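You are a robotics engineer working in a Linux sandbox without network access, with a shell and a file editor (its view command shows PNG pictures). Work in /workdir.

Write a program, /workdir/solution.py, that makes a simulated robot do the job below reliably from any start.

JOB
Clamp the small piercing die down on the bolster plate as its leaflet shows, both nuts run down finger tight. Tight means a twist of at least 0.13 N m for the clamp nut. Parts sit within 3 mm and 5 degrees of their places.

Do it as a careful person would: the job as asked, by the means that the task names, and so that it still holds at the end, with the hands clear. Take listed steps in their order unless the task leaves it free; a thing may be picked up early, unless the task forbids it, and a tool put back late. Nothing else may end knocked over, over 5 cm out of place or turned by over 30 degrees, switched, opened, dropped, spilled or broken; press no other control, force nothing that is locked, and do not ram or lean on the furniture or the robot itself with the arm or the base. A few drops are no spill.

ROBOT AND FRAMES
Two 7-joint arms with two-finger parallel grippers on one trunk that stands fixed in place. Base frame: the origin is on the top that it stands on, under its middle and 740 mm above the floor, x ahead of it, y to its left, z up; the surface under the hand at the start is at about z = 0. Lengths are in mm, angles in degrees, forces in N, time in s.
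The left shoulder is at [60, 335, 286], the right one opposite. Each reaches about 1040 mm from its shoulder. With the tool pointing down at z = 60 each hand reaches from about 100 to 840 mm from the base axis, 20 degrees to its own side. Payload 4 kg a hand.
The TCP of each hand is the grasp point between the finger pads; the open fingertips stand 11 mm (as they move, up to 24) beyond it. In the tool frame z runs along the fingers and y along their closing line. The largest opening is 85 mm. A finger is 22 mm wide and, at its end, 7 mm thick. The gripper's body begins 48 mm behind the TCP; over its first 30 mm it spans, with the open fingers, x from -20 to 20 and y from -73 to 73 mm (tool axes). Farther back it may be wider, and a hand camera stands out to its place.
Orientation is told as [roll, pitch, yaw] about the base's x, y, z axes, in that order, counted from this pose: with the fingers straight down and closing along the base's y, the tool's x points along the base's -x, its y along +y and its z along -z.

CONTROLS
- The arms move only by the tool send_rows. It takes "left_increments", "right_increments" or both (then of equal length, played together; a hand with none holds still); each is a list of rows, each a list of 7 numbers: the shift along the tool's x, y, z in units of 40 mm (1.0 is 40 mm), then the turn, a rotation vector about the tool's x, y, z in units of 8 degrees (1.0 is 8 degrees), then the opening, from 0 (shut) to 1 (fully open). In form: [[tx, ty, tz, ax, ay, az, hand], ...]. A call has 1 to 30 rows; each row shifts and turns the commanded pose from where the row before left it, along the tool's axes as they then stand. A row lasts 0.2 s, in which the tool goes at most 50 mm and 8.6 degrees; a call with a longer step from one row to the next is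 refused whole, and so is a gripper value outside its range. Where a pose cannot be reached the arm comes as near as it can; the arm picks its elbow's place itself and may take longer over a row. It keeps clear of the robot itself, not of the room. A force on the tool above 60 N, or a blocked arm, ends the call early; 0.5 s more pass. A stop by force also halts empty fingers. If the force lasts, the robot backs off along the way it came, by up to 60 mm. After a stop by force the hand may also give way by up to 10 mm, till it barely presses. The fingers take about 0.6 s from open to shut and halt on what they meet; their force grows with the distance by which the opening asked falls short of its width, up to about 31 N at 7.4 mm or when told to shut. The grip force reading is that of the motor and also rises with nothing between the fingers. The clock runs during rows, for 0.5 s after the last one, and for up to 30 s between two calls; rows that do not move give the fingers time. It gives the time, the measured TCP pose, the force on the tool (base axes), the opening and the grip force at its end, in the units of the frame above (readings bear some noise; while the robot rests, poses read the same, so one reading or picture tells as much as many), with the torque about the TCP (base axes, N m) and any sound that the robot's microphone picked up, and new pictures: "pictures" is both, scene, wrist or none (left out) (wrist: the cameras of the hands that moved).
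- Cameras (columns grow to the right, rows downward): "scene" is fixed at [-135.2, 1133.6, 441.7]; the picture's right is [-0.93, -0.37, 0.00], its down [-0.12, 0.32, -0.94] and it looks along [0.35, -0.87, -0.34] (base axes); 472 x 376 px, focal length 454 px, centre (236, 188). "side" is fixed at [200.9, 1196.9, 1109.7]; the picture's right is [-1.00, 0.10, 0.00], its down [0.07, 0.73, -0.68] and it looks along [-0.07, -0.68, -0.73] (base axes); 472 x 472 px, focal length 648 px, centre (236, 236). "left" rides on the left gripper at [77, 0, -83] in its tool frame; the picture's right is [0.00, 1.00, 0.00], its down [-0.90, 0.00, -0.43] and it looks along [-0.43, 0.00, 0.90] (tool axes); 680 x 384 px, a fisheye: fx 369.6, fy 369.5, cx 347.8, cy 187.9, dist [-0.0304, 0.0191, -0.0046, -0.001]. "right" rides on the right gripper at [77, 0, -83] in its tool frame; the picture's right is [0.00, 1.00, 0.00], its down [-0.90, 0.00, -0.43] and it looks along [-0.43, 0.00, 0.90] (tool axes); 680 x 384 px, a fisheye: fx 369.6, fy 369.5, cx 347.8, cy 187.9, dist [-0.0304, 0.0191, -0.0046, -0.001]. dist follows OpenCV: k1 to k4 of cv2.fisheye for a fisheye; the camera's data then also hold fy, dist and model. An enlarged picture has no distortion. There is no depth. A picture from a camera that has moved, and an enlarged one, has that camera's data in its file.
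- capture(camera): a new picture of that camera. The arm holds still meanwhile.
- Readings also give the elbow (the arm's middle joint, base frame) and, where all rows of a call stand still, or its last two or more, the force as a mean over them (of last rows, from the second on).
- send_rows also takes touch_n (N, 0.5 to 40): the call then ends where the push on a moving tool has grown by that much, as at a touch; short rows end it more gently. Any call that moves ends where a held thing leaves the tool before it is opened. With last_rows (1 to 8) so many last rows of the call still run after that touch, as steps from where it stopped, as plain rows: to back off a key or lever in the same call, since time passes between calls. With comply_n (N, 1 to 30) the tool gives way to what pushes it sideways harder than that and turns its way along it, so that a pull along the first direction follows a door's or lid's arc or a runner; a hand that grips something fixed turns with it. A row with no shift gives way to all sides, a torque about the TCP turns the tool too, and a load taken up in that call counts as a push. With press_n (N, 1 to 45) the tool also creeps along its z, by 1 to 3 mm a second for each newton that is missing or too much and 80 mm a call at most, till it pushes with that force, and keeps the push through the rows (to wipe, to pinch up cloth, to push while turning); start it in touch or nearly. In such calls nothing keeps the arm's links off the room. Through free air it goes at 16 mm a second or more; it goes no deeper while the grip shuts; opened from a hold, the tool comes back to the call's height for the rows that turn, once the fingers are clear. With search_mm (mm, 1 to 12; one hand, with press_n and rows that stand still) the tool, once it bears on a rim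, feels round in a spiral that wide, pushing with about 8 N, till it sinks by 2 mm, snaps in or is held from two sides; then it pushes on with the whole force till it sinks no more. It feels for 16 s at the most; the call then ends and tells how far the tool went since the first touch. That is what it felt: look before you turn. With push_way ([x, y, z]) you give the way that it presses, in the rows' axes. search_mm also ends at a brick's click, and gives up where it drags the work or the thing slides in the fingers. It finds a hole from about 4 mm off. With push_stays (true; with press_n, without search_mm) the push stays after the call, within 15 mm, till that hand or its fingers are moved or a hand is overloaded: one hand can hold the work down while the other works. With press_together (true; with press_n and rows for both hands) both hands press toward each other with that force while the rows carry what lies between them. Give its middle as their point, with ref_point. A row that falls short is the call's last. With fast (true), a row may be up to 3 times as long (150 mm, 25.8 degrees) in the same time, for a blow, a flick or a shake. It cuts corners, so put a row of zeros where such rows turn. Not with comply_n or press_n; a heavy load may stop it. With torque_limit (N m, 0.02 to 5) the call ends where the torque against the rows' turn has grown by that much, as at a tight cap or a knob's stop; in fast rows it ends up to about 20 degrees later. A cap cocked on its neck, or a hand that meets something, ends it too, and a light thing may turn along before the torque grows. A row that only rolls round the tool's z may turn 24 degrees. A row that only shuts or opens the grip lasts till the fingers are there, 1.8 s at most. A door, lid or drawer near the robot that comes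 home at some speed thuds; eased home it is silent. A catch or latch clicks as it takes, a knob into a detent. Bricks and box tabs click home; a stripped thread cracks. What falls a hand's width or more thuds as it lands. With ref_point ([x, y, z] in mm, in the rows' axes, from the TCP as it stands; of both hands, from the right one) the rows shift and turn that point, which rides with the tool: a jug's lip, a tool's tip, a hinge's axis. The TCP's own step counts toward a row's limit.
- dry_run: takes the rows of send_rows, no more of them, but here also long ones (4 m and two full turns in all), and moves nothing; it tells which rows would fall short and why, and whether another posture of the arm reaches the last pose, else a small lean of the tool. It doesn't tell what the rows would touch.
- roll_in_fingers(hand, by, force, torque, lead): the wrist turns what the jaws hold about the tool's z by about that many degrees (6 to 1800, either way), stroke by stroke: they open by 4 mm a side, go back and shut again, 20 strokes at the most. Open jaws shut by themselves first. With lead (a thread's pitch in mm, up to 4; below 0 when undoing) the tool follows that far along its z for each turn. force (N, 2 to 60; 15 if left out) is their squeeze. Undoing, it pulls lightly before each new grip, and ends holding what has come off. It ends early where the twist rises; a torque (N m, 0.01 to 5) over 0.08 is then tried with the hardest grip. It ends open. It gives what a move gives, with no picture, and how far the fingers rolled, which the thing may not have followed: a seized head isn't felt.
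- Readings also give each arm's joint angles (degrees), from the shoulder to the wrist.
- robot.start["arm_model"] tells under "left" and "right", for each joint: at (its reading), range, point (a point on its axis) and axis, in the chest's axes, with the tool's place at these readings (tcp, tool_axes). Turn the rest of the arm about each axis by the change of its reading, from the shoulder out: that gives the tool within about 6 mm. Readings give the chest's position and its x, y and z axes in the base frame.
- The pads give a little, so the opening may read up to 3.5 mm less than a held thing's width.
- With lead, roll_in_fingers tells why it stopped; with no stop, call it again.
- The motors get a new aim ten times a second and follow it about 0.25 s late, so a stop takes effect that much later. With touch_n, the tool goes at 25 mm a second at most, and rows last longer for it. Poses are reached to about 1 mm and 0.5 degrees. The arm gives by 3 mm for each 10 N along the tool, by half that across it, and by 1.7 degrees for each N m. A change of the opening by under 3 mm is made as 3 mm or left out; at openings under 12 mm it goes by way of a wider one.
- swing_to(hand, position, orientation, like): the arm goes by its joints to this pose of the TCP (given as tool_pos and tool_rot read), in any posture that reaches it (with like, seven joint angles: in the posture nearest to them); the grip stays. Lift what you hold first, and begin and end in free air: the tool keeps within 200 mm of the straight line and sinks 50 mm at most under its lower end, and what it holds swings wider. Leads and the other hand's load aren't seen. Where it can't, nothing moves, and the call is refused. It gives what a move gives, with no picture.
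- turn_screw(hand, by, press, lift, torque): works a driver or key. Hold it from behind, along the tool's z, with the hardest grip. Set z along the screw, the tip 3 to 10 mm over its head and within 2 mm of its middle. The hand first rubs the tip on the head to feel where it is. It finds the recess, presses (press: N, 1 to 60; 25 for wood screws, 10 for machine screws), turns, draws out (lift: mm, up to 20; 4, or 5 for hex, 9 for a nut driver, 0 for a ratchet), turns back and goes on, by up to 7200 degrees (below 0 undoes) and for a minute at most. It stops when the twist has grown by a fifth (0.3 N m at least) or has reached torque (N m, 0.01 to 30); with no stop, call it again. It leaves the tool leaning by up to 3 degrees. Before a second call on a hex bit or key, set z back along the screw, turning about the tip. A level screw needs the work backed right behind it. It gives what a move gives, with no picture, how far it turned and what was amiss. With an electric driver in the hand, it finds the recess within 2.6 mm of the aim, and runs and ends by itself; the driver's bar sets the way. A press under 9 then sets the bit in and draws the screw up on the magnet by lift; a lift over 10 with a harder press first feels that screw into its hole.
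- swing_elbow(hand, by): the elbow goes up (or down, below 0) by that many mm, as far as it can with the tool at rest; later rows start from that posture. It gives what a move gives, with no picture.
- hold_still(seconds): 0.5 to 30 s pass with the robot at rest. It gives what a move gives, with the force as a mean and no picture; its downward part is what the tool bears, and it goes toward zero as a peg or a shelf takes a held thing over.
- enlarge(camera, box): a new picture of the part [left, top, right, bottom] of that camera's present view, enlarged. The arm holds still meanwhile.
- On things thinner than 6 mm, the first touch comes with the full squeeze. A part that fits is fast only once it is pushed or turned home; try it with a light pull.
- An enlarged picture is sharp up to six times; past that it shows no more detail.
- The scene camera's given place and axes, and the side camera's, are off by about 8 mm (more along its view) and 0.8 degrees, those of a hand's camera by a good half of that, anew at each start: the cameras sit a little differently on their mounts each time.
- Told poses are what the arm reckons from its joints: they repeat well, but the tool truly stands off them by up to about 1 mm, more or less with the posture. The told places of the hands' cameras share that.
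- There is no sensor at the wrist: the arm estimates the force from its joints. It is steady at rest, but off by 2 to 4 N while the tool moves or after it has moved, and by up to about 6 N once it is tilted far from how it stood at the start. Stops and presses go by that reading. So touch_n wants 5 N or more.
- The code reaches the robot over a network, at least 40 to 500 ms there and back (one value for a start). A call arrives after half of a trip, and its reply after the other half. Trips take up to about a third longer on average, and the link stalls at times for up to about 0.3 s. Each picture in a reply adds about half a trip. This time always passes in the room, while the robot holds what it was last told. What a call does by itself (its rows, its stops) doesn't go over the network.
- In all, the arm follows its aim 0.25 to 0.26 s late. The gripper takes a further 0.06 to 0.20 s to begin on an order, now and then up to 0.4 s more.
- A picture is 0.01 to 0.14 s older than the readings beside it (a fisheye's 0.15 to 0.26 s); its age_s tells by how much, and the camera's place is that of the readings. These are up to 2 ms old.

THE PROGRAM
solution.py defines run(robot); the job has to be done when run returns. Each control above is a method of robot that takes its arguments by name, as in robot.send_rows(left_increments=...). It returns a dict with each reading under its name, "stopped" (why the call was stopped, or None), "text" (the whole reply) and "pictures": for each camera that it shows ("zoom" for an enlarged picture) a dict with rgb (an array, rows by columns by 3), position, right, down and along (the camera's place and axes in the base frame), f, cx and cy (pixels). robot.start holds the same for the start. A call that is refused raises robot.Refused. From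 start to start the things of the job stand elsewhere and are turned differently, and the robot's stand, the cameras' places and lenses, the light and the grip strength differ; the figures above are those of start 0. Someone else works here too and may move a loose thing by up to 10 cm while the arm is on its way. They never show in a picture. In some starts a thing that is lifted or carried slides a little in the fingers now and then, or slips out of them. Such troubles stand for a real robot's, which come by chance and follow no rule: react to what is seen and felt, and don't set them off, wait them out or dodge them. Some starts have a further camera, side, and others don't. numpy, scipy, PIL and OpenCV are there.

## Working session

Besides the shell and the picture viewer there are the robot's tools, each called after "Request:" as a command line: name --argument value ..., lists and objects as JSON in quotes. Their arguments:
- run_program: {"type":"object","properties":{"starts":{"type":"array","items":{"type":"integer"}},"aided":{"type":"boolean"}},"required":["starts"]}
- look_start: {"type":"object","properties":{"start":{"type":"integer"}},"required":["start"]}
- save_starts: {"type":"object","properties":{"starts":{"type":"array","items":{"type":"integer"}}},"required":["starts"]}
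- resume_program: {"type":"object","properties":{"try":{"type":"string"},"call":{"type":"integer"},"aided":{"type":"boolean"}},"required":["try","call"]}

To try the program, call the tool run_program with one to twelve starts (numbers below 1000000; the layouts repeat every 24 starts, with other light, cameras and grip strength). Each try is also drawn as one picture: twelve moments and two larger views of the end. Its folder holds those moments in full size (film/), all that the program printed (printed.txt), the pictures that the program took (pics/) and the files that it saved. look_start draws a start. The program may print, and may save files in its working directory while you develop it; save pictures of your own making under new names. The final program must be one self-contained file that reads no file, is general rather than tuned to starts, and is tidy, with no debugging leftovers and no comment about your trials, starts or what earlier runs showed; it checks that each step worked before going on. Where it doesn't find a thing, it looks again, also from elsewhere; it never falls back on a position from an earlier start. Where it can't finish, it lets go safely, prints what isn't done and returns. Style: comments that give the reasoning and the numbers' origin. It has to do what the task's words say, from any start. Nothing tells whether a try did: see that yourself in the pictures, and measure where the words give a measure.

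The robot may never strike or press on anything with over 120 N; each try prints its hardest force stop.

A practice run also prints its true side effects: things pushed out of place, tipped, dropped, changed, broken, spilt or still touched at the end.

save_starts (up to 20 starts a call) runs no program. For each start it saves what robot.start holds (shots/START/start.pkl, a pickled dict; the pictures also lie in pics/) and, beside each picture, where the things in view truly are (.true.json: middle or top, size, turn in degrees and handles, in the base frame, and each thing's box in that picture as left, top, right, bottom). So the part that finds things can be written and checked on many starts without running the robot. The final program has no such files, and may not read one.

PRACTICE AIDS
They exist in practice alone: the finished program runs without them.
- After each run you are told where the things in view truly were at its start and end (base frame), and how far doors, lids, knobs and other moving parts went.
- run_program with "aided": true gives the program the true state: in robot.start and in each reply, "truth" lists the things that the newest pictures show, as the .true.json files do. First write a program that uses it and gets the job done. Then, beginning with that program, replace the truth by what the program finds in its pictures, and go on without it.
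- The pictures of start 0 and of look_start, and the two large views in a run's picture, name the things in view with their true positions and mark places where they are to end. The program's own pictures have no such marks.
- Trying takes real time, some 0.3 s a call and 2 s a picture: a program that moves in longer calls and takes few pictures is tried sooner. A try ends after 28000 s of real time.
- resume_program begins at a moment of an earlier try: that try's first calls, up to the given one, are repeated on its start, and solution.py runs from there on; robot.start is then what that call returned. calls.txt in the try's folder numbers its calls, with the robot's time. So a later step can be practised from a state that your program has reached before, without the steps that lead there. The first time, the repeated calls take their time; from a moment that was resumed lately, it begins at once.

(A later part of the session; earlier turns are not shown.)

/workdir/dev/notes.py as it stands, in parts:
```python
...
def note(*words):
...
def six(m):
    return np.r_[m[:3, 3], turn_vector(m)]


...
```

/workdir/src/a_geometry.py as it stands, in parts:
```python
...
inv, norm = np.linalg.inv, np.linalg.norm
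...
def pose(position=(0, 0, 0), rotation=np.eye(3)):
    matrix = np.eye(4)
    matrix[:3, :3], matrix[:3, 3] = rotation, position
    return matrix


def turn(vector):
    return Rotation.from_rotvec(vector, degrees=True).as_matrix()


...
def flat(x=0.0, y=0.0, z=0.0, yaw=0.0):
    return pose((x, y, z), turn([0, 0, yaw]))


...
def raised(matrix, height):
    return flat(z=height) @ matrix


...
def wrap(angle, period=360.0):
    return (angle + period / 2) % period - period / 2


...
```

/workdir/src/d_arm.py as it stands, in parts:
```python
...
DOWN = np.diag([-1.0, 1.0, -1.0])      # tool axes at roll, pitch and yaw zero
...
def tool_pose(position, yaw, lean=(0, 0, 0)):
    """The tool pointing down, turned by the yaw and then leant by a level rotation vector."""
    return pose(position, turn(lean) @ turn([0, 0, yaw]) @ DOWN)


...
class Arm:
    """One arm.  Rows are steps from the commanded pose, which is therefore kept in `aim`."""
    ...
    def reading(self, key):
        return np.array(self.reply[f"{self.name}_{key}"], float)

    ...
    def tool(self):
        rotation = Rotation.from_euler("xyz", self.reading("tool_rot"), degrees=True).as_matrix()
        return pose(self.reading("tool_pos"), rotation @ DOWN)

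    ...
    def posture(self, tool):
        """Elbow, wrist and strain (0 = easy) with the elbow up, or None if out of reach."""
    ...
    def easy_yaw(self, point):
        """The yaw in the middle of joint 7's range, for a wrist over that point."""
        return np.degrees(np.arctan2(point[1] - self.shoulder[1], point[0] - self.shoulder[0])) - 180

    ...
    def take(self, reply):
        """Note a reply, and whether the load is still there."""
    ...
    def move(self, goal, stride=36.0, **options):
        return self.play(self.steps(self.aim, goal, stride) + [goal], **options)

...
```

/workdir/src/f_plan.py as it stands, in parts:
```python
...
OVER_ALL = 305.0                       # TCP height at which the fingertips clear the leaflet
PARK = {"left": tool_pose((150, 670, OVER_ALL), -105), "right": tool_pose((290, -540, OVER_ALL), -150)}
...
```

```bash
cd /workdir && cat dev/build.sh dev/notes.py dev/load.py dev/resume.py dev/e5.py dev/sum.py dev/t5.py; cat lay.py; ls shots | head -50
```

```text
#!/bin/bash
# dev build: with notes.  'final' strips the note() lines.
cd /workdir
if [ "$1" == final ]; then cat src/[a-z]_*.py | grep -v '^ *note(' > solution.py; else cat src/[a-z]_*.py dev/notes.py "$@" > solution.py; fi


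SHOTS = []


def note(*words):
    if isinstance(words[0], str) and words[0] == 'shot':
        import pickle
        shot = words[2]
        SHOTS.append(dict(label=words[1], f=shot.focal, centre=shot.centre, tool=shot.tool, mount=shot.mount, screens=shot.screens,
                          sum=int(shot.rgb[::7, ::7].astype(np.int64).sum()), shape=words[3].name, place=words[4]))
        pickle.dump(SHOTS, open('shots.pkl', 'wb'))
        return
    np.set_printoptions(suppress=True, linewidth=200)
    print(*[np.round(w, 2) if isinstance(w, (float, np.ndarray)) else w for w in words])


def six(m):
    return np.r_[m[:3, 3], turn_vector(m)]


def truth(job, shape):
    reply = job.robot.capture(camera=job.planner.active.name)
    return [{k: v for k, v in t.items() if k not in ('name', 'box', 'size')} for t in reply.get('truth', []) if shape.name == t['name']]
import pickle,glob,json,time,sys
sys.path.insert(0,"/workdir")
for f in sorted(glob.glob('/workdir/src/[a-z]_*.py')): exec(compile(open(f).read(),f,'exec'))
np.set_printoptions(precision=2,suppress=True,linewidth=200)
def overlay(shot,shape,place,im=None,col=(0,255,0),r=1):
    if im is None: im=shot.rgb.astype(np.uint8).copy()
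    e=shape.outline(apply(inv(place),shot.camera[:3,3])); P=apply(place,e[:,:3]); P=P[~hidden(P,shot.camera[:3,3],shot.screens,.6)]
    for u,v in shot.pixels(apply(inv(shot.camera),P)):
        if abs(u)<3000 and abs(v)<3000: cv2.circle(im,(int(round(u)),int(round(v))),r,col,-1)
    return im
def saved_shot(path,mount=CAMERA,width=85):
    j=json.load(open(path.replace('.png','.json'))); j['rgb']=cv2.imread(path)[...,::-1]
    R=Rotation.from_matrix(np.array([j['right'],j['down'],j['along']]).T@CAMERA[:3,:3].T).as_matrix()
    return Shot(j,pose(np.array(j['position'])-R@CAMERA[:3,3],R),mount,[box_solid(b) for b in hand_boxes(width)[:6]])
def crop(shot,im,point,r,size=500):
    c=shot.pixels(apply(inv(shot.camera),point)); h=r/shot.grain(point); k=size/(2*h)
    return cv2.warpAffine(im,np.array([[k,0,size/2-k*c[0]],[0,k,size/2-k*c[1]]]),(size,size),flags=cv2.INTER_CUBIC)
exec(open("/workdir/dev/notes.py").read())
def restore(robot, cal, nmounted, loose, leaflet, active):
    robot.start['pictures']={n:robot.capture(camera=n)['pictures'][n] for n in ('left','right')}
    job=Job(robot); b=job.bench
    for arm,(m,p) in zip(job.arms,cal):
        arm.mount=CAMERA@nudge(np.array(m)); arm.opening=arm.width
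    b.bolster=Thing(BOLSTER,nudge(np.array(cal[1][1]))); b.leaflet=flat(leaflet[0],leaflet[1],0,leaflet[2]+90)@flat(-96)
    b.mounted=[Thing(s[0],b.bolster.place@s[1]) for s in STEPS[:nmounted]]
    b.loose=[Thing(s,flat(*p)) for s,p in loose]; job.planner.active=job.arms[active]
    return job
CAL=[[[-1.37,1.59,-5.39,0.27,-0.23,-0.22],[295.14,170.36,-0.03,0.13,-0.03,89.9]],[[0.51,-4.75,-6.32,0.42,-0.22,-0.22],[295.85,170.33,-0.03,-0.07,-0.03,89.84]]]
def run(robot):
    job=restore(robot,CAL,0,[],(550,192,-91),0); A=job.arms[0]; A.opening=0
    A.load=(RISER,inv(Grip(RISER,0,68,-10).pose)@flat(0,0,0))
    A.load=(RISER,inv(A.tool)@flat(294.6,204.9,76.0,round(yaw_of(A.tool@A.load[1])/180)*180))
    note(A.tool[:3,3],six(A.tool@A.load[1]))
    t0=job.bench.bolster.place@flat(36,0,24,90)
    if abs(yaw_of(inv(t0)@A.tool@A.load[1]))>90: t0=t0@flat(yaw=180)
    def tool_for(t,h,aside=(0,0)): return flat(*aside,h-24)@t@inv(A.load[1])
    def foot(): return (A.tool@A.load[1])[2,3]
    for aside,force in (((0,0),8),((1,0),8),((0,1),8),((0,-1),8),((1.6,0),8),((0,1.6),8),((0,-1.6),8),((-2.2,0),8),((0,2.2),8),((0,2.2),14),((-2.2,0),14),((0,3),'s'),((2.5,2.5),'s')):
        A.move(tool_for(t0,76)); job.check_hold(A); t=job.plate_shift(A,t0)@t0
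        A.home_in(tool_for(t,76,aside))
        st=A.move(tool_for(t,50,aside),stride=5.0,touch_n=8 if force=='s' else force)
        note('TEST',aside,force,bool(st),foot(),six(inv(t)@A.tool@A.load[1]),A.reading('force'),A.width)
        if force=='s':
            way=A.tool[:3,:3].T@[0,0,-1.0]
            r=robot.send_rows(left_increments=[[0,0,0,0,0,0,0]]*3,press_n=10,search_mm=4,push_way=[float(v) for v in way]); A.take(r)
            print([l for l in r['text'].split('\n') if not l.startswith(('left_','right_','chest'))], {k:v for k,v in r.items() if not k.startswith(('left','right','chest','text','truth'))})
            note('SEARCH',foot(),six(inv(t)@A.tool@A.load[1]),A.reading('force'),A.width)
        A.move(raised(A.tool,70-foot()),stride=8.0)
import sys,glob,re
# short summary of runs: dev/sum.py 025
for d in sorted(glob.glob(f'/workdir/runs/{sys.argv[1]}_start*'),key=lambda d:int(d.split('start')[-1])):
    L=open(d+'/printed.txt').read().split('\n')
    print('==',d.split('/')[-1], len([l for l in L if l.startswith(' held')]),'lifts')
    for i,l in enumerate(L):
        if l.startswith(('Trying','Not done','The die','Traceback',' pushed',' two views')) or 'Error' in l: print('  ',i,l[:150])
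        if l.startswith('Trying') and i+1<len(L): print('      ',L[i+1][:330])
        m=re.match(r'( held| plate| check \D+| nut) ?([\d.]+) ',l)
        if m and float(m[2])<0.62: print('   low',i,l[:120])
        if l.startswith(' in hand'):
            v=re.findall(r'\[(.*?)\]',l); sh=max(map(float,v[0].split(','))); x=list(map(float,v[1].split()))
            if sh<0.62 or max(map(abs,x[:3]))>1.5 or max(map(abs,x[3:]))>2: print('  ',i,l[:120])
exec(open('dev/t1.py').read().split('if __name__')[0])
class Rob: pass
SEATS_=[(RISER,flat(36,0,24,90)),(RISER,flat(-36,0,24,90)),(DIE,flat(0,0,50)),(HEEL,flat(140,0,24)),(HEEL,flat(-140,0,24)),(STRAP,flat(102,0,62)),(STRAP,flat(-102,0,62,180)),(WASHER,flat(82,0,74)),(WASHER,flat(-82,0,74)),(NUT,flat(82,0,80)),(NUT,flat(-82,0,80))]
def world(s):
    rob=Rob(); rob.start=pickle.load(open(f'shots/{s}/start.pkl','rb')); arms=[Arm(rob,n) for n in ('left','right')]
    T=lay.things(s); b=Bench()
    for t in T:
        for n,sh in NAMES.items():
            if n in t['name'] and 'rest' not in t['name'] and sh is not BLANK:
                b.loose.append(Thing(sh,flat(*t['centre'][:2],12 if sh is WASHER else 0,t['yaw']-(90 if sh is RISER else 30 if sh is NUT else 0))))
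        if t['name']=='clamping leaflet': b.leaflet=flat(*t['centre'][:2],0,t['yaw']+90)@flat(-96.5)
    bl=[t['centre'] for t in T if t['name']=='blank stand']
    if bl: c=(bl[0][0],bl[0][1]+475)
    else:
        def room(c):
            P=np.vstack([t.shape.spheres(t.place)[:,:2] for t in b.loose]); return (abs(P-c)-(60,170)).max(axis=1).min()
        c=max([(346,220),(296,170),(346,170),(296,220)],key=room)
    b.bolster=Thing(BOLSTER,flat(*c,0,90)); b.others=[Thing(BLANK,flat(c[0]-15,c[1]-475,0,90))]
    w=[t.place[:3,3] for t in b.loose if t.shape is WASHER]
    if len(w)==2: d=w[1]-w[0]; b.others.append(Thing(REST,flat(*np.mean(w,0)[:2],0,np.degrees(np.arctan2(d[1],d[0])))))
    return arms,b
def over(tool,place): return raised(tool,max(90,CARRY-place[2,3]) if place[2,3]<20 else CARRY-place[2,3])
if __name__=="__main__":
  for s in map(int,sys.argv[1:]):
    arms,b=world(s); P=Planner(b,arms); out=[]; t0=time.time()
    for a in arms: a.aim=PARK[a.name]
    def go(a,g,w):
        a.reply=dict(a.reply); a.reply[a.name+'_width']=w; a.opening=w
        try: n=len(P.route(a,g))
        except Trouble as e: out.append(f'NOROUTE {a.aim[:3,3].round()}->{g[:3,3].round()}')
        a.aim=g
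    for shape,seat in SEATS_:
        tg=alike(shape,b.bolster.place@seat)
        cand=[t for t in b.loose if t.shape is shape]
        if not cand: out.append('missing'); continue
        plans=[(P.transfer(t,tg,shape is NUT),t) for t in cand]; (cost,arm,grip,target),thing=min(plans,key=lambda p:p[0][0])
        for k in range(2):
            stage=arm is None
            if stage:
                cost,arm,grip,target=P.by_way_of_bench(thing,tg,shape is NUT)
                if arm is None: out.append(f'FAIL {shape.name} {thing.place[:2,3]}'); break
            if P.active is not arm and P.active: go(P.active,PARK[P.active.name],60)
            P.active=arm
            go(arm,over(thing.place@grip.pose,thing.place),grip.opening); arm.load=Load(thing,grip,inv(grip.pose),0); go(arm,over(target@grip.pose,target),grip.width); arm.load=None
            out.append(f"{shape.name.split()[-1][:3] if 'block' not in shape.name else shape.name[:3]}{arm.name[0].upper()}"+(f"/{grip.lean}" if grip.lean else '')+(f"a{grip.askew:.0f}" if grip.askew else '')+(f"({cost:.1f})" if cost>1.2 else '')+('D' if grip.drop else '')+(' STAGE' if stage else ''))
            thing.place=target
            if not stage: break
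            cost,arm,grip,target=P.transfer(thing,tg,shape is NUT)
        b.loose.remove(thing); b.mounted.append(thing)
    print(s,' '.join(out),f'{time.time()-t0:.0f}s',flush=True)
import json,glob,pickle
def things(s):
    th={}
    for f in glob.glob(f'shots/{s}/pics/*.true.json'):
        for t in json.load(open(f))['things']:
            th[(t['name'],tuple(t['centre']))]=t
    return [th[k] for k in sorted(th)]
if __name__=="__main__":
  names={}
  for s in range(24):
    d=pickle.load(open(f'shots/{s}/start.pkl','rb'))
    print(s, d['left_tool_pos'], d['right_tool_pos'], {k:(v['position'].round().tolist()) for k,v in d['pictures'].items() if k in ('scene','side')})
    out=[]
    for t in things(s):
        names.setdefault(t['name'],set()).add(tuple(t.get('size',[str(t)])))
        if t['name'] in ('blank stand','trial blank','side gauge','die insert'): continue
        out.append(f"{t['name'].split()[-1][:4] if 'block' not in t['name'] else t['name'][:4]} {int(t['centre'][0])},{int(t['centre'][1])} {t.get('yaw')}")
    print('    ','; '.join(out))
  print(names)
0
1
10
11
12
13
14
15
16
17
18
19
2
20
21
22
23
3
4
5
6
7
8
9
```

```bash
cd /workdir && python3 -c "
import pickle,numpy as np
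np.set_printoptions(precision=3,suppress=True,linewidth=200)
d=pickle.load(open('shots/0/start.pkl','rb'))
import pprint
pprint.pprint(d['arm_model'],width=200)
print([k for k in d])
"; grep -h "^  at" runs/025_start3/printed.txt | head -80
```

```text
{'left': {'at': [-3.6, 21.21, 34.95, 86.49, -12.33, 76.12, -140.4],
          'axis': [[0.0, 0.0, -1.0], [-0.0629, 0.998, 0.0], [0.361, 0.0227, 0.9323], [-0.5845, 0.7845, 0.2072], [0.7473, 0.62, -0.2389], [-0.6385, 0.7696, -0.0001], [0.0008, 0.0005, -1.0]],
          'point': [[60.0, 330.0, -128.3], [59.7, 335.4, 0.0], [135.2, 346.5, 196.2], [214.9, 346.3, 391.0], [374.4, 470.5, 339.9], [453.7, 536.1, 314.6], [453.9, 536.0, 147.1]],
          'range': [[-175.0, 175.0], [-126.0, 126.0], [-175.0, 175.0], [2.0, 145.0], [-175.0, 175.0], [-117.0, 117.0], [-175.0, 175.0]],
          'slides': [False, False, False, False, False, False, False],
          'tcp': [454.0, 536.1, 5.1],
          'tool_axes': [[-1.0, -0.0014, -0.0008], [-0.0014, 1.0, 0.0005], [0.0008, 0.0005, -1.0]]},
 'right': {'at': [52.51, 24.97, 4.42, 76.18, -1.88, 78.87, 131.93],
           'axis': [[0.0, 0.0, 1.0], [-0.7934, 0.6087, 0.0], [-0.2569, -0.3349, -0.9066], [-0.7485, 0.6623, -0.0325], [-0.655, -0.7308, 0.1922], [-0.7447, 0.6674, -0.0004], [-0.0009, -0.0004, 1.0]],
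           'point': [[60.0, -330.0, -128.3], [64.3, -333.3, 0.0], [123.4, -266.7, 190.8], [172.7, -192.0, 381.3], [304.4, -35.5, 341.0], [373.7, 42.1, 320.7], [373.7, 42.2, 153.2]],
           'range': [[-175.0, 175.0], [-126.0, 126.0], [-175.0, 175.0], [2.0, 145.0], [-175.0, 175.0], [-117.0, 117.0], [-175.0, 175.0]],
           'slides': [False, False, False, False, False, False, False],
           'tcp': [373.8, 42.3, 11.2],
           'tool_axes': [[-1.0, -0.0012, -0.0009], [-0.0012, 1.0, 0.0004], [0.0009, 0.0004, -1.0]]}}
['stopped', 'text', 'time_s', 'left_tool_pos', 'left_tool_rot', 'left_force', 'left_ft_torque', 'left_width', 'left_gripper_force', 'left_joint angles', 'left_elbow', 'right_tool_pos', 'right_tool_rot', 'right_force', 'right_ft_torque', 'right_width', 'right_gripper_force', 'right_joint angles', 'right_elbow', 'chest position', 'chest axes', 'pictures', 'arm_model']
  at left [192. 316. 685.] [  9.  18.  50.  92. -14.  77.  -7.]
  at left [-28. 350. 697.] [  7. -13.  56. 113.  11.  75. -15.]
  at left [  7. 370. 701.] [ 33.  -9.   9. 115.   2.  74. -14.]
  at left [119. 288. 700.] [ 40.  10.   6. 109.  -1.  62. 131.]
  at left [142. 267. 694.] [ 41.  14.  23. 126.  -8.  42.  61.]
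  at left [128. 191. 677.] [ 67.  21.  42. 119. -19.  47. -30.]
  at left [ 72. 262. 701.] [  88.    9.   76.  117.  -10.   61. -114.]
  at left [-146.  584.  551.] [ 49. -52.  67. 101.  47. 101. -58.]
  at right [ 112. -307.  703.] [ 30.   8. -34. 100.   5.  74. -36.]
  at right [ 200. -286.  680.] [ 20.  21. -23.  83.   8.  78. -33.]
  at right [ 252. -132.  604.] [ 47.  42. -34.  52.  22.  92.  -3.]
  at right [ 197. -134.  632.] [  56.   35.   -3.   71.    2.   75. -134.]
  at right [260. -77. 556.] [ 53.  50. -21.  61.  17.  72. -57.]
  at right [ 315. -162.  576.] [ 35.  47. -45.  79.  34.  68.  22.]
  at right [ 320. -102.  525.] [ 43.  56. -61.  49.  47.  94. 111.]
  at right [  59. -346.  706.] [-70.   2. -28. 105.   1.  73.  71.]
  at left [172. 652. 533.] [107. -55.  88. 121.  58.  74. -70.]
  at left [169. 653. 533.] [107. -55.  88. 121.  58.  74. -69.]
  at left [387. 517. 474.] [149. -64.  76. 126.  61.  85.  -7.]
  at left [ 14. 683. 510.] [ 81. -59.  81. 127.  51.  84. -54.]
  at left [ 15. 683. 510.] [ 81. -59.  81. 126.  51.  84. -55.]
  at left [241. 401. 659.] [ 154.  -28.  114.  125.   28.   39. -148.]
  at left [-145.  592.  544.] [ 50. -53.  66. 101.  48. 102. -59.]
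  at right [-64. -82. 603.] [ -66.  -40. -125.   94.  -36.   65.  132.]
  at right [-64. -83. 604.] [ -67.  -40. -125.   94.  -36.   65.  131.]
  at right [ 75.  17. 524.] [ -95.  -55. -119.   69.  -46.   80.   61.]
  at right [  48. -357.  706.] [-98.   5. -58. 105.   4.  73.  69.]
  at left [ 24. 651. 556.] [  82.  -51.   92.  117.   55.   73. -102.]
  at left [ 23. 651. 555.] [  81.  -51.   92.  116.   55.   73. -102.]
  at left [322. 622. 439.] [131. -69.  67. 129.  59.  94.   5.]
  at left [-145.  592.  544.] [ 50. -53.  66. 101.  48. 102. -59.]
  at right [-17. -10. 549.] [ -79.  -51. -124.   74.  -41.   76.   44.]
  at right [-18. -11. 550.] [ -79.  -50. -124.   75.  -41.   75.   44.]
  at right [ 68. -43. 594.] [ -94.  -42. -119.   96.  -40.   67.   47.]
  at right [ -24. -134.  649.] [ -71.  -30. -119.  116.  -33.   53.   59.]
  at right [ -24. -134.  649.] [ -71.  -30. -119.  116.  -32.   53.   59.]
  at right [135.  40. 472.] [-104.  -63. -131.   40.  -42.   88.   43.]
  at right [-64. -68. 591.] [ -68.  -43. -109.  106.  -46.   67.  -25.]
  at right [   1. -124.  648.] [ -78.  -30. -134.  106.  -26.   55.   28.]
  at right [-51. -89. 613.] [ -68.  -38. -116.  106.  -40.   61.  -32.]
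  at right [-51. -88. 612.] [ -69.  -38. -116.  106.  -39.   62.  -32.]
  at right [154.  26. 490.] [-108.  -60. -146.   41.  -29.   85.   39.]
  at right [-49. -80. 607.] [ -69.  -40. -118.  103.  -40.   62.  -34.]
  at right [  10. -117.  646.] [ -81.  -31. -139.  102.  -23.   56.   26.]
  at right [-40. -82. 611.] [ -71.  -39. -120.  102.  -38.   62.  -36.]
  at right [-39. -83. 612.] [ -71.  -38. -120.  103.  -38.   62.  -35.]
  at right [157.  22. 496.] [-108.  -60. -149.   42.  -26.   83.   38.]
  at right [-42. -93. 619.] [ -70.  -37. -119.  107.  -38.   60.  -32.]
  at right [   2. -127.  650.] [ -78.  -30. -135.  106.  -25.   55.   28.]
  at right [-46. -91. 616.] [ -69.  -38. -118.  106.  -38.   60.  -33.]
  at right [-45. -91. 616.] [ -69.  -38. -118.  106.  -38.   60.  -33.]
  at right [   4. -127.  650.] [ -79.  -29. -136.  106.  -25.   55.   28.]
  at right [-42. -93. 618.] [ -70.  -37. -119.  106.  -38.   60.  -33.]
  at right [-42. -93. 619.] [ -70.  -37. -119.  106.  -38.   60.  -33.]
  at right [154.  24. 493.] [-108.  -60. -147.   41.  -29.   84.   39.]
  at right [-42. -80. 609.] [ -71.  -39. -119.  103.  -39.   62.  -34.]
  at right [   8. -115.  644.] [ -81.  -31. -138.  102.  -24.   57.   26.]
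  at right [-40. -83. 611.] [ -71.  -38. -120.  103.  -38.   61.  -35.]
  at right [-40. -83. 612.] [ -71.  -38. -120.  103.  -38.   61.  -35.]
  at right [   9. -114.  644.] [ -81.  -31. -138.  102.  -24.   56.   26.]
  at right [  14. -244.  696.] [ -70.  -12. -116.   99.  -12.   75.  -13.]
  at right [ 113. -128.  651.] [-109.  -29. -118.   82.  -26.   84.    0.]
  at right [115. -48. 594.] [-104.  -42. -137.   51.  -27.   94.   27.]
  at right [ 265. -113.  583.] [-137.  -45. -149.   75.  -23.   67.  109.]
  at right [ 265. -115.  584.] [-137.  -44. -149.   75.  -23.   67.  110.]
  at right [144.  30. 488.] [-106.  -61. -141.   42.  -34.   85.   41.]
  at right [ 39. -66. 614.] [ -89.  -38. -151.   86.  -20.   61.  112.]
  at right [ 39. -66. 613.] [ -89.  -38. -151.   86.  -20.   61.  112.]
  at right [ 86. -44. 594.] [ -98.  -42. -128.   90.  -36.   65.   69.]
  at right [107. -31. 578.] [-102.  -45. -112.  100.  -45.   67.   33.]
  at right [114. -49. 594.] [-104.  -42. -111.  107.  -44.   64.   40.]
  at right [112. -50. 596.] [-103.  -42. -110.  108.  -44.   63.   40.]
  at right [131.  28. 495.] [-104.  -60. -137.   48.  -37.   83.   75.]
  at right [101. -15. 563.] [-100.  -48. -108.  100.  -49.   70.    6.]
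  at right [ 99. -16. 564.] [-100.  -48. -108.  101.  -49.   70.    6.]
  at right [ 87. -34. 584.] [ -98.  -44. -129.   87.  -37.   66.   67.]
  at right [  55. -352.  706.] [-84.   4. -44. 104.   2.  73.  70.]
  at left [450. 355. 443.] [175. -69.  89.  87.  69.  92.  31.]
  at left [449. 355. 444.] [175. -69.  89.  86.  69.  92.  30.]
  at left [295. 547. 559.] [135. -50.  84. 128.  54.  71. -50.]
```

```bash
cd /workdir && cat > dev/e6.py <<'EOF'
def joints(self, tool):
    model = self.robot.start["arm_model"][self.name]
    axes, points, tool_axes = (np.array(model[key]) for key in ("axis", "point", "tool_axes"))
    elbow, wrist, _ = self.posture(tool)
    hinge = np.cross(elbow - self.shoulder, wrist - elbow)
    now = [axes[1], points[3] - points[1], axes[3], points[5] - points[3], axes[5], tool_axes[2], tool_axes[1]]
    then = [hinge, elbow - self.shoulder, hinge, wrist - elbow, np.cross(wrist - elbow, tool[:3, 2]), tool[:3, 2], tool[:3, 1]]
    turned, angles = np.eye(3), []
    for axis, before, after in zip(axes, now, then):
        axis, before = turned @ axis, turned @ before
        angles.append(np.degrees(np.arctan2(axis @ np.cross(before, after), np.cross(axis, before) @ np.cross(axis, after))))
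        turned = turn(angles[-1] * axis) @ turned
    return wrap(np.add(model["at"], angles))
def swing(A, goal, like):
    t0=A.reply['time_s']
    rot=Rotation.from_matrix(goal[:3,:3]@DOWN).as_euler('xyz',degrees=True)
    try:
        r=A.robot.swing_to(hand=A.name,position=[float(v) for v in goal[:3,3]],orientation=[float(v) for v in rot],like=[float(v) for v in like])
    except A.robot.Refused as e:
        print('REFUSED',e); return
    A.take(r)
    note(A.name,'dt',r['time_s']-t0,r['stopped'],'err',six(inv(goal)@A.tool),'dq',(A.reading('joint angles')-like).round(1),'like',like.round(),A.reading('force'))
    return r
def run(robot):
    arms=[Arm(robot,'left'),Arm(robot,'right')]
    for A in arms:
        A.move(raised(A.aim,OVER_ALL-A.aim[2,3]))
        goal=A.tool; q0=A.reading('joint angles'); q1=joints(A,goal); note(q0,q1)
        n=int(abs(q1-q0).max()/20)+1
        for k in range(1,n+1):
            r=swing(A,goal,q0+(q1-q0)*k/n)
        print(r['text'])
    L,R=arms
    for A,goals in ((R,[PARK['right']]),(L,[tool_pose((420,520,305),-130),tool_pose((300,520,305),-130),tool_pose((190,560,305),-120),tool_pose((280,240,305),-190),tool_pose((280,240,160),-190),tool_pose((280,240,160),-60,(20,0,0)),tool_pose((281,240,160),-60,(20,0,0)),PARK['left']]),
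        (R,[tool_pose((230,-30,305),-150),tool_pose((200,200,305),-110),tool_pose((159,342,305),-110),tool_pose((159,342,160),-110),tool_pose((200,342,160),-110)])):
        for g in goals:
            A.reply=robot.hold_still(seconds=0.5)
            swing(A,g,joints(A,g))
            A.move(raised(g,-10)); note('  after rows',six(inv(raised(g,-10))@A.tool),A.reading('joint angles'))
EOF
dev/build.sh dev/e6.py; python3 - <<'EOF'
import pickle
for s in range(24):
    d=pickle.load(open(f'/workdir/shots/{s}/start.pkl','rb')); print(s,d['left_tool_pos'],d['left_joint angles'],d['right_tool_pos'],d['right_joint angles'])
EOF
```

```text
0 [454.1, 536.1, 290.8] [-3.6, 21.2, 34.9, 86.5, -12.3, 76.1, -140.4] [373.5, 42.4, 297.0] [52.5, 25.0, 4.4, 76.2, -1.9, 78.9, 131.9]
1 [419.8, 441.6, 366.4] [5.2, 8.7, 27.2, 86.8, -4.0, 85.5, -157.9] [374.3, 31.8, 301.4] [48.6, 24.0, -0.4, 76.9, 0.1, 79.1, 131.1]
2 [353.4, 518.3, 369.8] [-12.2, 4.5, 22.9, 90.6, -1.7, 85.3, -144.8] [375.7, 18.5, 302.5] [50.1, 22.6, 3.6, 78.8, -1.4, 78.7, 133.6]
3 [390.5, 378.0, 299.6] [62.8, 20.7, 95.0, 104.8, -21.1, 77.8, -142.8] [373.2, -44.4, 294.1] [35.7, 17.1, -8.8, 88.8, 2.6, 74.3, 135.3]
4 [428.9, 457.3, 378.9] [4.0, 10.7, 29.2, 82.5, -5.2, 88.2, -155.0] [369.5, 72.5, 359.2] [53.1, 27.2, 1.5, 61.2, -0.7, 91.5, 128.2]
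5 [405.9, 461.0, 315.5] [32.1, 14.3, 67.2, 96.7, -13.5, 78.0, -142.6] [374.8, 27.1, 327.3] [49.4, 22.9, 1.5, 73.8, -0.4, 83.3, 132.0]
6 [352.0, 518.7, 361.3] [-10.6, 4.5, 24.8, 92.1, -1.9, 83.8, -144.5] [371.6, 60.5, 352.0] [52.8, 26.0, 2.8, 64.5, -1.3, 89.5, 129.8]
7 [409.8, 474.3, 371.1] [23.8, 12.0, 58.7, 86.3, -10.3, 87.4, -145.2] [376.4, 5.2, 319.2] [46.9, 20.8, 0.7, 78.4, -0.3, 80.7, 133.8]
8 [331.1, 511.6, 368.7] [-28.1, 1.6, 6.2, 93.5, -0.2, 84.8, -145.7] [372.7, 48.8, 332.3] [52.9, 25.0, 4.4, 69.7, -2.1, 85.4, 131.3]
9 [411.6, 585.9, 281.5] [-19.8, 19.1, 22.8, 89.3, -7.6, 73.2, -136.3] [376.7, 5.9, 348.2] [48.8, 20.4, 3.5, 73.7, -1.2, 85.8, 134.5]
10 [420.5, 518.9, 360.8] [4.5, 14.6, 43.4, 83.0, -10.1, 86.2, -141.4] [373.4, 48.0, 260.2] [50.4, 26.8, 0.3, 80.1, -0.1, 73.1, 129.9]
11 [418.0, 443.8, 351.5] [20.1, 10.1, 46.2, 89.9, -7.3, 83.1, -153.5] [372.9, 48.7, 260.4] [50.4, 26.9, 0.3, 80.0, -0.2, 73.0, 129.9]
12 [439.7, 633.9, 284.6] [-26.7, 25.7, 19.2, 78.4, -8.3, 77.3, -134.1] [375.6, 28.9, 314.9] [48.0, 23.5, -0.8, 75.2, 0.3, 81.4, 131.1]
13 [428.2, 618.7, 294.4] [-28.2, 22.6, 15.0, 80.9, -5.8, 77.2, -136.6] [452.7, 81.8, 323.8] [46.6, 37.2, 1.1, 50.5, -0.7, 92.2, 134.3]
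14 [371.7, 539.7, 369.4] [-11.3, 8.7, 27.5, 86.3, -3.9, 86.2, -141.4] [374.2, 37.5, 341.5] [52.6, 23.7, 5.3, 70.0, -2.1, 86.4, 132.4]
15 [446.9, 487.1, 351.1] [7.7, 16.2, 41.1, 82.6, -10.6, 85.1, -146.7] [373.0, 51.0, 260.2] [50.7, 27.1, 0.4, 79.6, -0.2, 73.2, 129.7]
16 [380.1, 259.1, 305.8] [125.0, -35.5, 75.5, 104.6, 34.2, 86.3, 124.8] [375.5, -14.2, 308.9] [40.7, 19.5, -6.0, 82.4, 2.1, 78.2, 133.4]
17 [412.9, 536.5, 305.9] [-0.9, 16.0, 39.4, 91.0, -10.4, 76.7, -138.5] [451.9, 83.1, 259.7] [47.3, 38.0, 1.8, 60.8, -1.1, 81.4, 134.3]
18 [412.2, 354.4, 329.8] [112.0, -32.9, 80.8, 97.3, 32.5, 88.7, 146.3] [376.3, 2.3, 336.2] [46.1, 20.3, -0.2, 76.0, 0.1, 83.7, 133.7]
19 [397.9, 484.5, 386.5] [8.1, 8.4, 39.5, 84.5, -5.3, 89.1, -148.8] [374.2, 37.6, 324.8] [48.9, 24.0, -0.6, 72.5, 0.2, 83.4, 130.5]
20 [462.6, 464.3, 329.5] [24.0, 22.6, 63.1, 85.3, -20.0, 84.2, -140.5] [375.4, 23.7, 339.5] [50.6, 22.4, 3.9, 72.3, -1.4, 85.4, 133.1]
21 [367.3, 526.3, 345.7] [-10.4, 7.3, 25.9, 92.1, -3.2, 81.3, -143.4] [374.8, 31.7, 365.4] [51.3, 23.0, 4.2, 66.6, -1.6, 90.4, 132.5]
22 [375.9, 441.3, 354.8] [2.1, 2.7, 23.1, 95.1, -1.1, 82.3, -158.8] [451.8, 84.7, 260.3] [47.3, 38.1, 1.8, 60.6, -1.1, 81.4, 134.3]
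23 [436.9, 471.6, 314.8] [21.1, 17.8, 56.8, 91.2, -15.1, 79.2, -142.8] [373.1, 48.1, 260.2] [50.3, 26.8, 0.3, 80.1, -0.2, 73.1, 130.0]
```

```bash
cd /workdir && python3 - <<'EOF'
s=open('dev/e6.py').read()
s=s.replace("""        goal=A.tool; q0""","""        q=A.reading('joint angles'); g=pose(A.tool[:3,3],turn(-q[6]*np.array(robot.start['arm_model'][A.name]['axis'][6]))@A.tool[:3,:3]); q[6]=0
        swing(A,g,q)
        goal=A.tool; q0""")
open('dev/e6.py','w').write(s)
EOF
dev/build.sh dev/e6.py
```

```text
(no output)
```

Request:
run_program --starts '[18]' --aided true

```text
start 18: the program crashed; ended at 64 s after 30 calls; force stops 0; side effects: none; picture: runs/026_start18/film.png
truly, at the start (base frame, mm): piercing die middle [131.0, 75.0, 15.0], turned -43.0 degrees; riser block middle [234.0, 461.0, 13.0], turned -5.0 degrees; heel block middle [394.0, 238.0, 19.0], turned 139.0 degrees; hairpin strap middle [562.0, -102.0, 6.0], turned -166.0 degrees; clamp washer middle [268.0, -62.0, 15.0], turned -109.0 degrees; riser block middle [437.0, 586.0, 13.0], turned 103.0 degrees; heel block middle [343.0, 434.0, 19.0], turned -46.0 degrees; hairpin strap middle [140.0, -109.0, 6.0], turned -124.0 degrees; clamp washer middle [250.0, -113.0, 15.0], turned -109.0 degrees; clamp nut middle [390.0, 103.0, 9.0], turned 37.0 degrees; clamp nut middle [224.0, 78.0, 9.0], turned 73.0 degrees; clamping leaflet middle [549.0, 222.0, 133.0], turned -91.0 degrees; light switch rocker middle [684.0, 450.0, 503.0], turned to 7.0 degrees (shut -7.0, open 7.0); washer rest middle [259.0, -88.0, 6.0], turned -109.0 degrees; trial blank middle [281.0, -305.0, 40.0], turned -90.0 degrees; blank stand middle [296.0, -305.0, 20.0], turned -90.0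 degrees
truly, at the end (base frame, mm): piercing die middle [131.0, 75.0, 15.0], turned -43.0 degrees; riser block middle [234.0, 461.0, 13.0], turned -5.0 degrees; heel block middle [394.0, 238.0, 19.0], turned 139.0 degrees; hairpin strap middle [562.0, -102.0, 6.0], turned -166.0 degrees; clamp washer middle [268.0, -62.0, 15.0], turned -109.0 degrees; riser block middle [437.0, 586.0, 13.0], turned 103.0 degrees; heel block middle [343.0, 434.0, 19.0], turned -46.0 degrees; hairpin strap middle [140.0, -109.0, 6.0], turned -124.0 degrees; clamp washer middle [250.0, -113.0, 15.0], turned -109.0 degrees; clamp nut middle [390.0, 103.0, 9.0], turned 37.0 degrees; clamp nut middle [224.0, 78.0, 9.0], turned 73.0 degrees; clamping leaflet middle [549.0, 222.0, 133.0], turned -91.0 degrees; trial blank middle [281.0, -305.0, 40.0], turned -90.0 degrees; die leaflet middle [580.0, -580.0, 133.0], turned -90.0 degrees; blank stand middle [296.0, -305.0, 20.0], turned -90.0 degrees; die insert middle [176.0, -365.0, 7.0], turned -90.0 degrees
truly, parts that move: light switch rocker turns from -7 (shut) to 7 (open) degrees: 7 at the start, 7 to 7 on the way, 7 at the end
gripper_force: 0.1
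left_joint angles: [-1.7, 6.9, 2.5, 99.5, 0.0, 73.5, 39.4]
left_elbow: [111.2, 336.9, 703.9]
right_tool_pos: [375.9, 2.4, 304.8]
right_tool_rot: [-0.3, 0.0, -133.2]
right_force: [-1.0, 0.1, -0.2]
right_ft_torque: [0.04, -0.07, 0.08]
right_width: 85.1
right_gripper_force: 0.1
right_joint angles: [45.9, 21.0, -0.4, 80.7, -0.1, 78.2, 0.6]
right_elbow: [169.0, -224.9, 678.9]
chest position: [-0.0, -0.2, 285.8]
chest axes: [[1.0, 0.0, 0.0], [0.0, 1.0, 0.0], [0.0, 0.0, 1.0]]
right dt 4.8 None err [-0.29  0.3   0.    0.   -0.1   0.1 ] dq [10.3 -0.2 10.8  0.2 -0.2  0.   0.5] like [-42.   1.   0. 106.  -0.  73.  72.] [1.8 1.1 0. ]
  after rows [ 0.65 -0.32  0.1   0.1  -0.2   0.1 ] [-32.    1.7  10.7 107.2  -0.2  71.2  72.7]
left dt 4.0 None err [ 0.  -0.   0.6  0.1 -0.2  0. ] dq [-0.5  1.  -0.4 -1.   0.1  0.2 -0. ] like [-28.  13.   0.  91.   0.  75. -22.] [-1.8 -1.4 -1. ]
  after rows [-0.31  0.26 -0.5   0.1   0.3  -0.  ] [-28.2  14.3  -0.4  92.1   0.3  73.4 -22.3]
left dt 1.7 None err [-0.64  0.01 -0.1  -0.1   0.   -0.  ] dq [ 3.4  0.6  3.8 -0.7 -0.1 -0.   0.4] like [-38.  -0.   0. 107.   0.  73. -12.] [ 0.3 -0.1 -2.1]
  after rows [ 0.46  0.4   0.2   0.   -0.1   0.1 ] [-34.9   1.2   3.8 107.8  -0.1  71.1 -11.2]
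left dt 1.9 None err [-0.33 -0.97 -0.4   0.1   0.2  -0.  ] dq [ 0.9  0.6  1.2 -0.7  0.2 -0.1  0.2] like [-61.  -6.   0. 113.   0.  73.   1.] [-1.1 -0.4 -0.4]
  after rows [ 0.34  1.19  0.8  -0.1  -0.4  -0.  ] [-59.3  -4.2   1.3 113.1   0.   71.6   0.6]
left dt 4.5 None err [-0.35 -0.24  0.3   0.2  -0.1   0.2 ] dq [-1.9  1.  -1.5 -1.  -0.   0.1  0.6] like [ 22. -10.   0. 116.   0.  74. -12.] [-1.8  0.3  0.2]
  after rows [ 0.3   0.56 -0.1  -0.1   0.3  -0.4 ] [ 20.2  -8.5  -1.5 116.5  -0.3  71.7 -11.9]
left dt 2.4 None err [0.51 0.01 0.2  0.   0.   0.1 ] dq [-2.5  1.  -2.2 -1.   0.2  0.1  0.2] like [ 22.   3.   0. 135.   0.  41. -12.] [-1.2 -0.4  1.4]
  after rows [-0.38  0.17 -0.5   0.    0.    0.1 ] [ 19.9   5.5  -2.2 135.6   0.3  38.9 -12.2]
Traceback (most recent call last):
  File "solution.py", line 1568, in run
    swing(A,g,joints(A,g))
              ~~~~~~^^^^^
  File "solution.py", line 1532, in joints
    elbow, wrist, _ = self.posture(tool)
    ^^^^^^^^^^^^^^^
TypeError: cannot unpack non-iterable NoneType object
```

```bash
cd /workdir && cut -c1-220 runs/026_start18/printed.txt | head -60; cat runs/026_start18/calls.txt | head -40 | cut -c1-200
```

```text
left dt 8.1 None err [ 0.03  0.22 -0.3  -0.01 -0.1   0.  ] dq [-0.4  1.5  1.3  0.1 -1.2 -1.   1.7] like [113. -34.  82. 101.  34.  85.   0.] [-1.4 -1.  -0.9]
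[112.2 -32.7  83.6 101.1  32.8  84.1   1.7] [ -3.84   6.14   0.01 100.29   0.09  73.51  39.02]
left dt 1.0 None err [ 0.   0.   0.1  0.   0.1 -0. ] dq [19.3 -6.6 13.9  0.1  5.5  1.8 -6.2] like [ 93. -26.  70. 101.  27.  82.   8.] [-1.5 -0.9 -0.7]
left dt 4.3 None err [ 0.08 -0.06 -0.1   0.2  -0.1   0.  ] dq [-38.2  27.6 -10.5  -0.2 -27.3  -6.7  32.1] like [ 74. -20.  56. 101.  22.  81.  14.] [-3.5 -0.2  0.3]
left dt 1.2 None err [ 0.08 -0.06 -0.1   0.2  -0.1   0.  ] dq [-22.8  20.8  -1.4  -0.2 -21.1  -5.   24.9] like [ 54. -13.  42. 101.  16.  79.  20.] [-3.5 -0.4  0.4]
left dt 1.4 None err [-0.03 -0.22 -0.2   0.2  -0.1   0.  ] dq [-16.5  13.6  -2.6  -0.5 -13.7  -3.4  16.1] like [ 35.  -7.  28. 101.  11.  77.  27.] [-2.6 -0.6 -0.4]
left dt 1.4 None err [-0.03 -0.22 -0.1   0.2  -0.1   0.  ] dq [-6.6  7.1  0.6 -0.6 -6.9 -1.8  8.3] like [ 15.  -0.  14. 100.   6.  75.  33.] [-2.5 -0.1 -1.1]
left dt 1.5 None err [ 0.22 -0.03  0.1   0.2  -0.1   0.  ] dq [ 2.1  0.9  2.5 -0.8 -0.1 -0.   0.3] like [ -4.   6.   0. 100.   0.  74.  39.] [-2.5 -0.1 -1.5]
time_s: 19.9
left_tool_pos: [412.5, 354.0, 305.1]
left_tool_rot: [-0.3, -0.1, 144.8]
left_force: [-2.5, -0.1, -1.5]
left_ft_torque: [-0.09, -0.31, -0.25]
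left_width: 85.1
left_gripper_force: 0.1
left_joint angles: [-1.7, 7.0, 2.5, 99.5, 0.0, 73.5, 39.3]
left_elbow: [111.0, 337.1, 703.0]
right_tool_pos: [376.3, 2.3, 336.2]
right_tool_rot: [0.0, 0.0, 0.0]
right_force: [0.0, 0.1, -0.1]
right_ft_torque: [-0.02, -0.01, 0.0]
right_width: 85.1
right_gripper_force: 0.1
right_joint angles: [46.1, 20.3, -0.3, 76.0, 0.1, 83.7, 133.7]
right_elbow: [165.1, -228.1, 679.9]
chest position: [-0.0, -0.2, 285.8]
chest axes: [[1.0, 0.0, 0.0], [0.0, 1.0, 0.0], [0.0, 0.0, 1.0]]
right dt 7.6 None err [-0.28 -0.15  0.2   0.28  0.   -0.3 ] dq [ 0.1 -0.1  0.3  0.2 -0.4 -0.1  0.6] like [46. 21. -1. 81.  0. 78.  0.] [-0.9  0.1 -0.2]
[45.9 21.  -0.4 80.8 -0.1 78.2  0.6] [46.25 21.02  0.   80.82 -0.31 78.16  0.6 ]
right dt 0.9 None err [ 0. -0.  0.  0. -0.  0.] dq [-0.4 -0.  -0.4 -0.1  0.2  0.  -0. ] like [46. 21.  0. 81. -0. 78.  1.] [-1.   0.1 -0.2]
time_s: 29.5
left_tool_pos: [412.3, 354.1, 305.2]
left_tool_rot: [-0.3, -0.1, 144.8]
left_force: [-2.5, 0.0, -1.5]
left_ft_torque: [-0.1, -0.3, -0.25]
left_width: 85.1
left_gripper_force: 0.1
left_joint angles: [-1.7, 6.9, 2.5, 99.5, 0.0, 73.5, 39.4]
left_elbow: [111.2, 336.9, 703.9]
right_tool_pos: [375.9, 2.4, 304.8]
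right_tool_rot: [-0.3, 0.0, -133.2]
right_force: [-1.0, 0.1, -0.2]
right_ft_torque: [0.04, -0.07, 0.08]
right_width: 85.1
right_gripper_force: 0.1
right_joint angles: [45.9, 21.0, -0.4, 80.7, -0.1, 78.2, 0.6]
right_elbow: [169.0, -224.9, 678.9]
chest position: [-0.0, -0.2, 285.8]
chest axes: [[1.0, 0.0, 0.0], [0.0, 1.0, 0.0], [0.0, 0.0, 1.0]]
right dt 4.8 None err [-0.29  0.3   0.    0.   -0.1   0.1 ] dq [10.3 -0.2 10.8  0.2 -0.2  0.   0.5] like [-42.   1.   0. 106.  -0.  73.  72.] [1.8 1.1 0. ]
  after rows [ 0.65 -0.32  0.1   0.1  -0.2   0.1 ] [-32.    1.7  10.7 107.2  -0.2  71.2  72.7]
left dt 4.0 None err [ 0.  -0.   0.6  0.1 -0.2  0. ] dq [-0.5  1.  -0.4 -1.   0.1  0.2 -0. ] like [-28.  13.   0.  91.   0.  75. -22.] [-1.8 -1.4 -1. ]
  after rows [-0.31  0.26 -0.5   0.1   0.3  -0.  ] [-28.2  14.3  -0.4  92.1   0.3  73.4 -22.3]
left dt 1.7 None err [-0.64  0.01 -0.1  -0.1   0.   -0.  ] dq [ 3.4  0.6  3.8 -0.7 -0.1 -0.   0.4] like [-38.  -0.   0. 107.   0.  73. -12.] [ 0.3 -0.1 -2.1]
  after rows [ 0.46  0.4   0.2   0.   -0.1   0.1 ] [-34.9   1.2   3.8 107.8  -0.1  71.1 -11.2]
left dt 1.9 None err [-0.33 -0.97 -0.4   0.1   0.2  -0.  ] dq [ 0.9  0.6  1.2 -0.7  0.2 -0.1  0.2] like [-61.  -6.   0. 113.   0.  73.   1.] [-1.1 -0.4 -0.4]
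  after rows [ 0.34  1.19  0.8  -0.1  -0.4  -0.  ] [-59.3  -4.2   1.3 113.1   0.   71.6   0.6]
left dt 4.5 None err [-0.35 -0.24  0.3   0.2  -0.1   0.2 ] dq [-1.9  1.  -1.5 -1.  -0.   0.1  0.6] like [ 22. -10.   0. 116.   0.  74. -12.] [-1.8  0.3  0.2]
  after rows [ 0.3   0.56 -0.1  -0.1   0.3  -0.4 ] [ 20.2  -8.5  -1.5 116.5  -0.3  71.7 -11.9]
left dt 2.4 None err [0.51 0.01 0.2  0.   0.   0.1 ] dq [-2.5  1.  -2.2 -1.   0.2  0.1  0.2] like [ 22.   3.   0. 135.   0.  41. -12.] [-1.2 -0.4  1.4]
1 1.0 s send_rows
2 9.1 s swing_to
3 10.1 s swing_to
4 14.4 s swing_to
5 15.6 s swing_to
6 17.0 s swing_to
7 18.4 s swing_to
8 19.9 s swing_to
9 21.0 s send_rows
10 28.6 s swing_to
11 29.5 s swing_to
12 30.7 s hold_still
13 35.5 s swing_to
14 36.5 s send_rows
15 37.7 s hold_still
16 41.7 s swing_to
17 42.8 s send_rows
18 43.9 s hold_still
19 45.6 s swing_to
20 46.7 s send_rows
21 48.1 s hold_still
22 50.0 s swing_to
23 51.1 s send_rows
24 52.3 s hold_still
25 56.8 s swing_to
26 57.9 s send_rows
27 59.1 s hold_still
28 61.5 s swing_to
29 62.6 s send_rows
30 63.8 s hold_still
```

```bash
cd /workdir && cat > dev/t13.py <<'EOF'
exec(open('dev/load.py').read())
exec(open('dev/e6.py').read())
class Rob: pass
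def fk(model,q,upto=7):
    T=np.eye(4)
    for a,at,ax,p in list(zip(q,model['at'],model['axis'],model['point']))[:upto]:
        T=T@pose(p)@pose(rotation=turn((a-at)*np.array(ax)))@pose(-np.array(p))
    return flat(z=285.8)@T@(pose(model['tcp'],np.array(model['tool_axes']).T) if upto==7 else pose(model['point'][upto]))
for s in range(24):
    rob=Rob(); rob.start=pickle.load(open(f'shots/{s}/start.pkl','rb')); out=[]
    for n in ('left','right'):
        A=Arm(rob,n); m=rob.start['arm_model'][n]; p=A.tool[:3,3]
        g=tool_pose((*p[:2],OVER_ALL),A.easy_yaw(p)); q1=joints(A,g); q0=A.reading('joint angles')
        P=np.array([fk(m,q0+(q1-q0)*k)[:3,3] for k in np.linspace(0,1,21)])
        out.append(f"{n} dev {norm(P[:,:2]-p[:2],axis=1).max():.0f} z {P[:,2].min():.0f}..{P[:,2].max():.0f} x {P[:,0].max():.0f} end {norm(P[-1]-g[:3,3]):.0f}")
    print(s,*out,sep=' | ')
EOF
python3 dev/t13.py
```

```text
0 | left dev 4 z 290..306 x 454 end 4 | right dev 1 z 297..305 x 373 end 1
1 | left dev 3 z 305..367 x 420 end 3 | right dev 1 z 301..305 x 374 end 1
2 | left dev 3 z 305..369 x 354 end 3 | right dev 1 z 303..305 x 375 end 1
3 | left dev 10 z 270..305 x 391 end 7 | right dev 2 z 294..305 x 373 end 2
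4 | left dev 3 z 305..378 x 429 end 3 | right dev 1 z 305..359 x 370 end 1
5 | left dev 6 z 298..316 x 406 end 6 | right dev 1 z 305..327 x 376 end 1
6 | left dev 3 z 305..361 x 352 end 3 | right dev 1 z 305..352 x 372 end 1
7 | left dev 6 z 306..372 x 410 end 6 | right dev 1 z 305..319 x 376 end 1
8 | left dev 2 z 305..369 x 333 end 2 | right dev 1 z 305..332 x 372 end 1
9 | left dev 3 z 281..306 x 411 end 3 | right dev 1 z 305..348 x 377 end 1
10 | left dev 5 z 306..361 x 421 end 5 | right dev 1 z 261..305 x 373 end 1
11 | left dev 5 z 306..351 x 418 end 5 | right dev 1 z 260..305 x 373 end 1
12 | left dev 2 z 285..306 x 439 end 2 | right dev 1 z 305..315 x 375 end 1
13 | left dev 2 z 294..305 x 429 end 2 | right dev 1 z 305..324 x 453 end 1
14 | left dev 3 z 305..369 x 371 end 3 | right dev 1 z 305..341 x 374 end 1
15 | left dev 4 z 306..351 x 447 end 4 | right dev 1 z 260..305 x 373 end 1
16 | left dev 34 z 305..382 x 380 end 6 | right dev 1 z 305..309 x 376 end 1
17 | left dev 4 z 301..306 x 413 end 4 | right dev 1 z 260..305 x 451 end 1
18 | left dev 35 z 306..405 x 413 end 6 | right dev 1 z 305..337 x 376 end 1
19 | left dev 4 z 305..386 x 398 end 4 | right dev 1 z 305..325 x 374 end 1
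20 | left dev 8 z 300..330 x 463 end 6 | right dev 1 z 305..340 x 376 end 1
21 | left dev 3 z 305..346 x 368 end 3 | right dev 1 z 305..366 x 376 end 1
22 | left dev 3 z 305..355 x 376 end 3 | right dev 1 z 260..305 x 452 end 1
23 | left dev 6 z 299..315 x 437 end 6 | right dev 1 z 261..305 x 373 end 1
```

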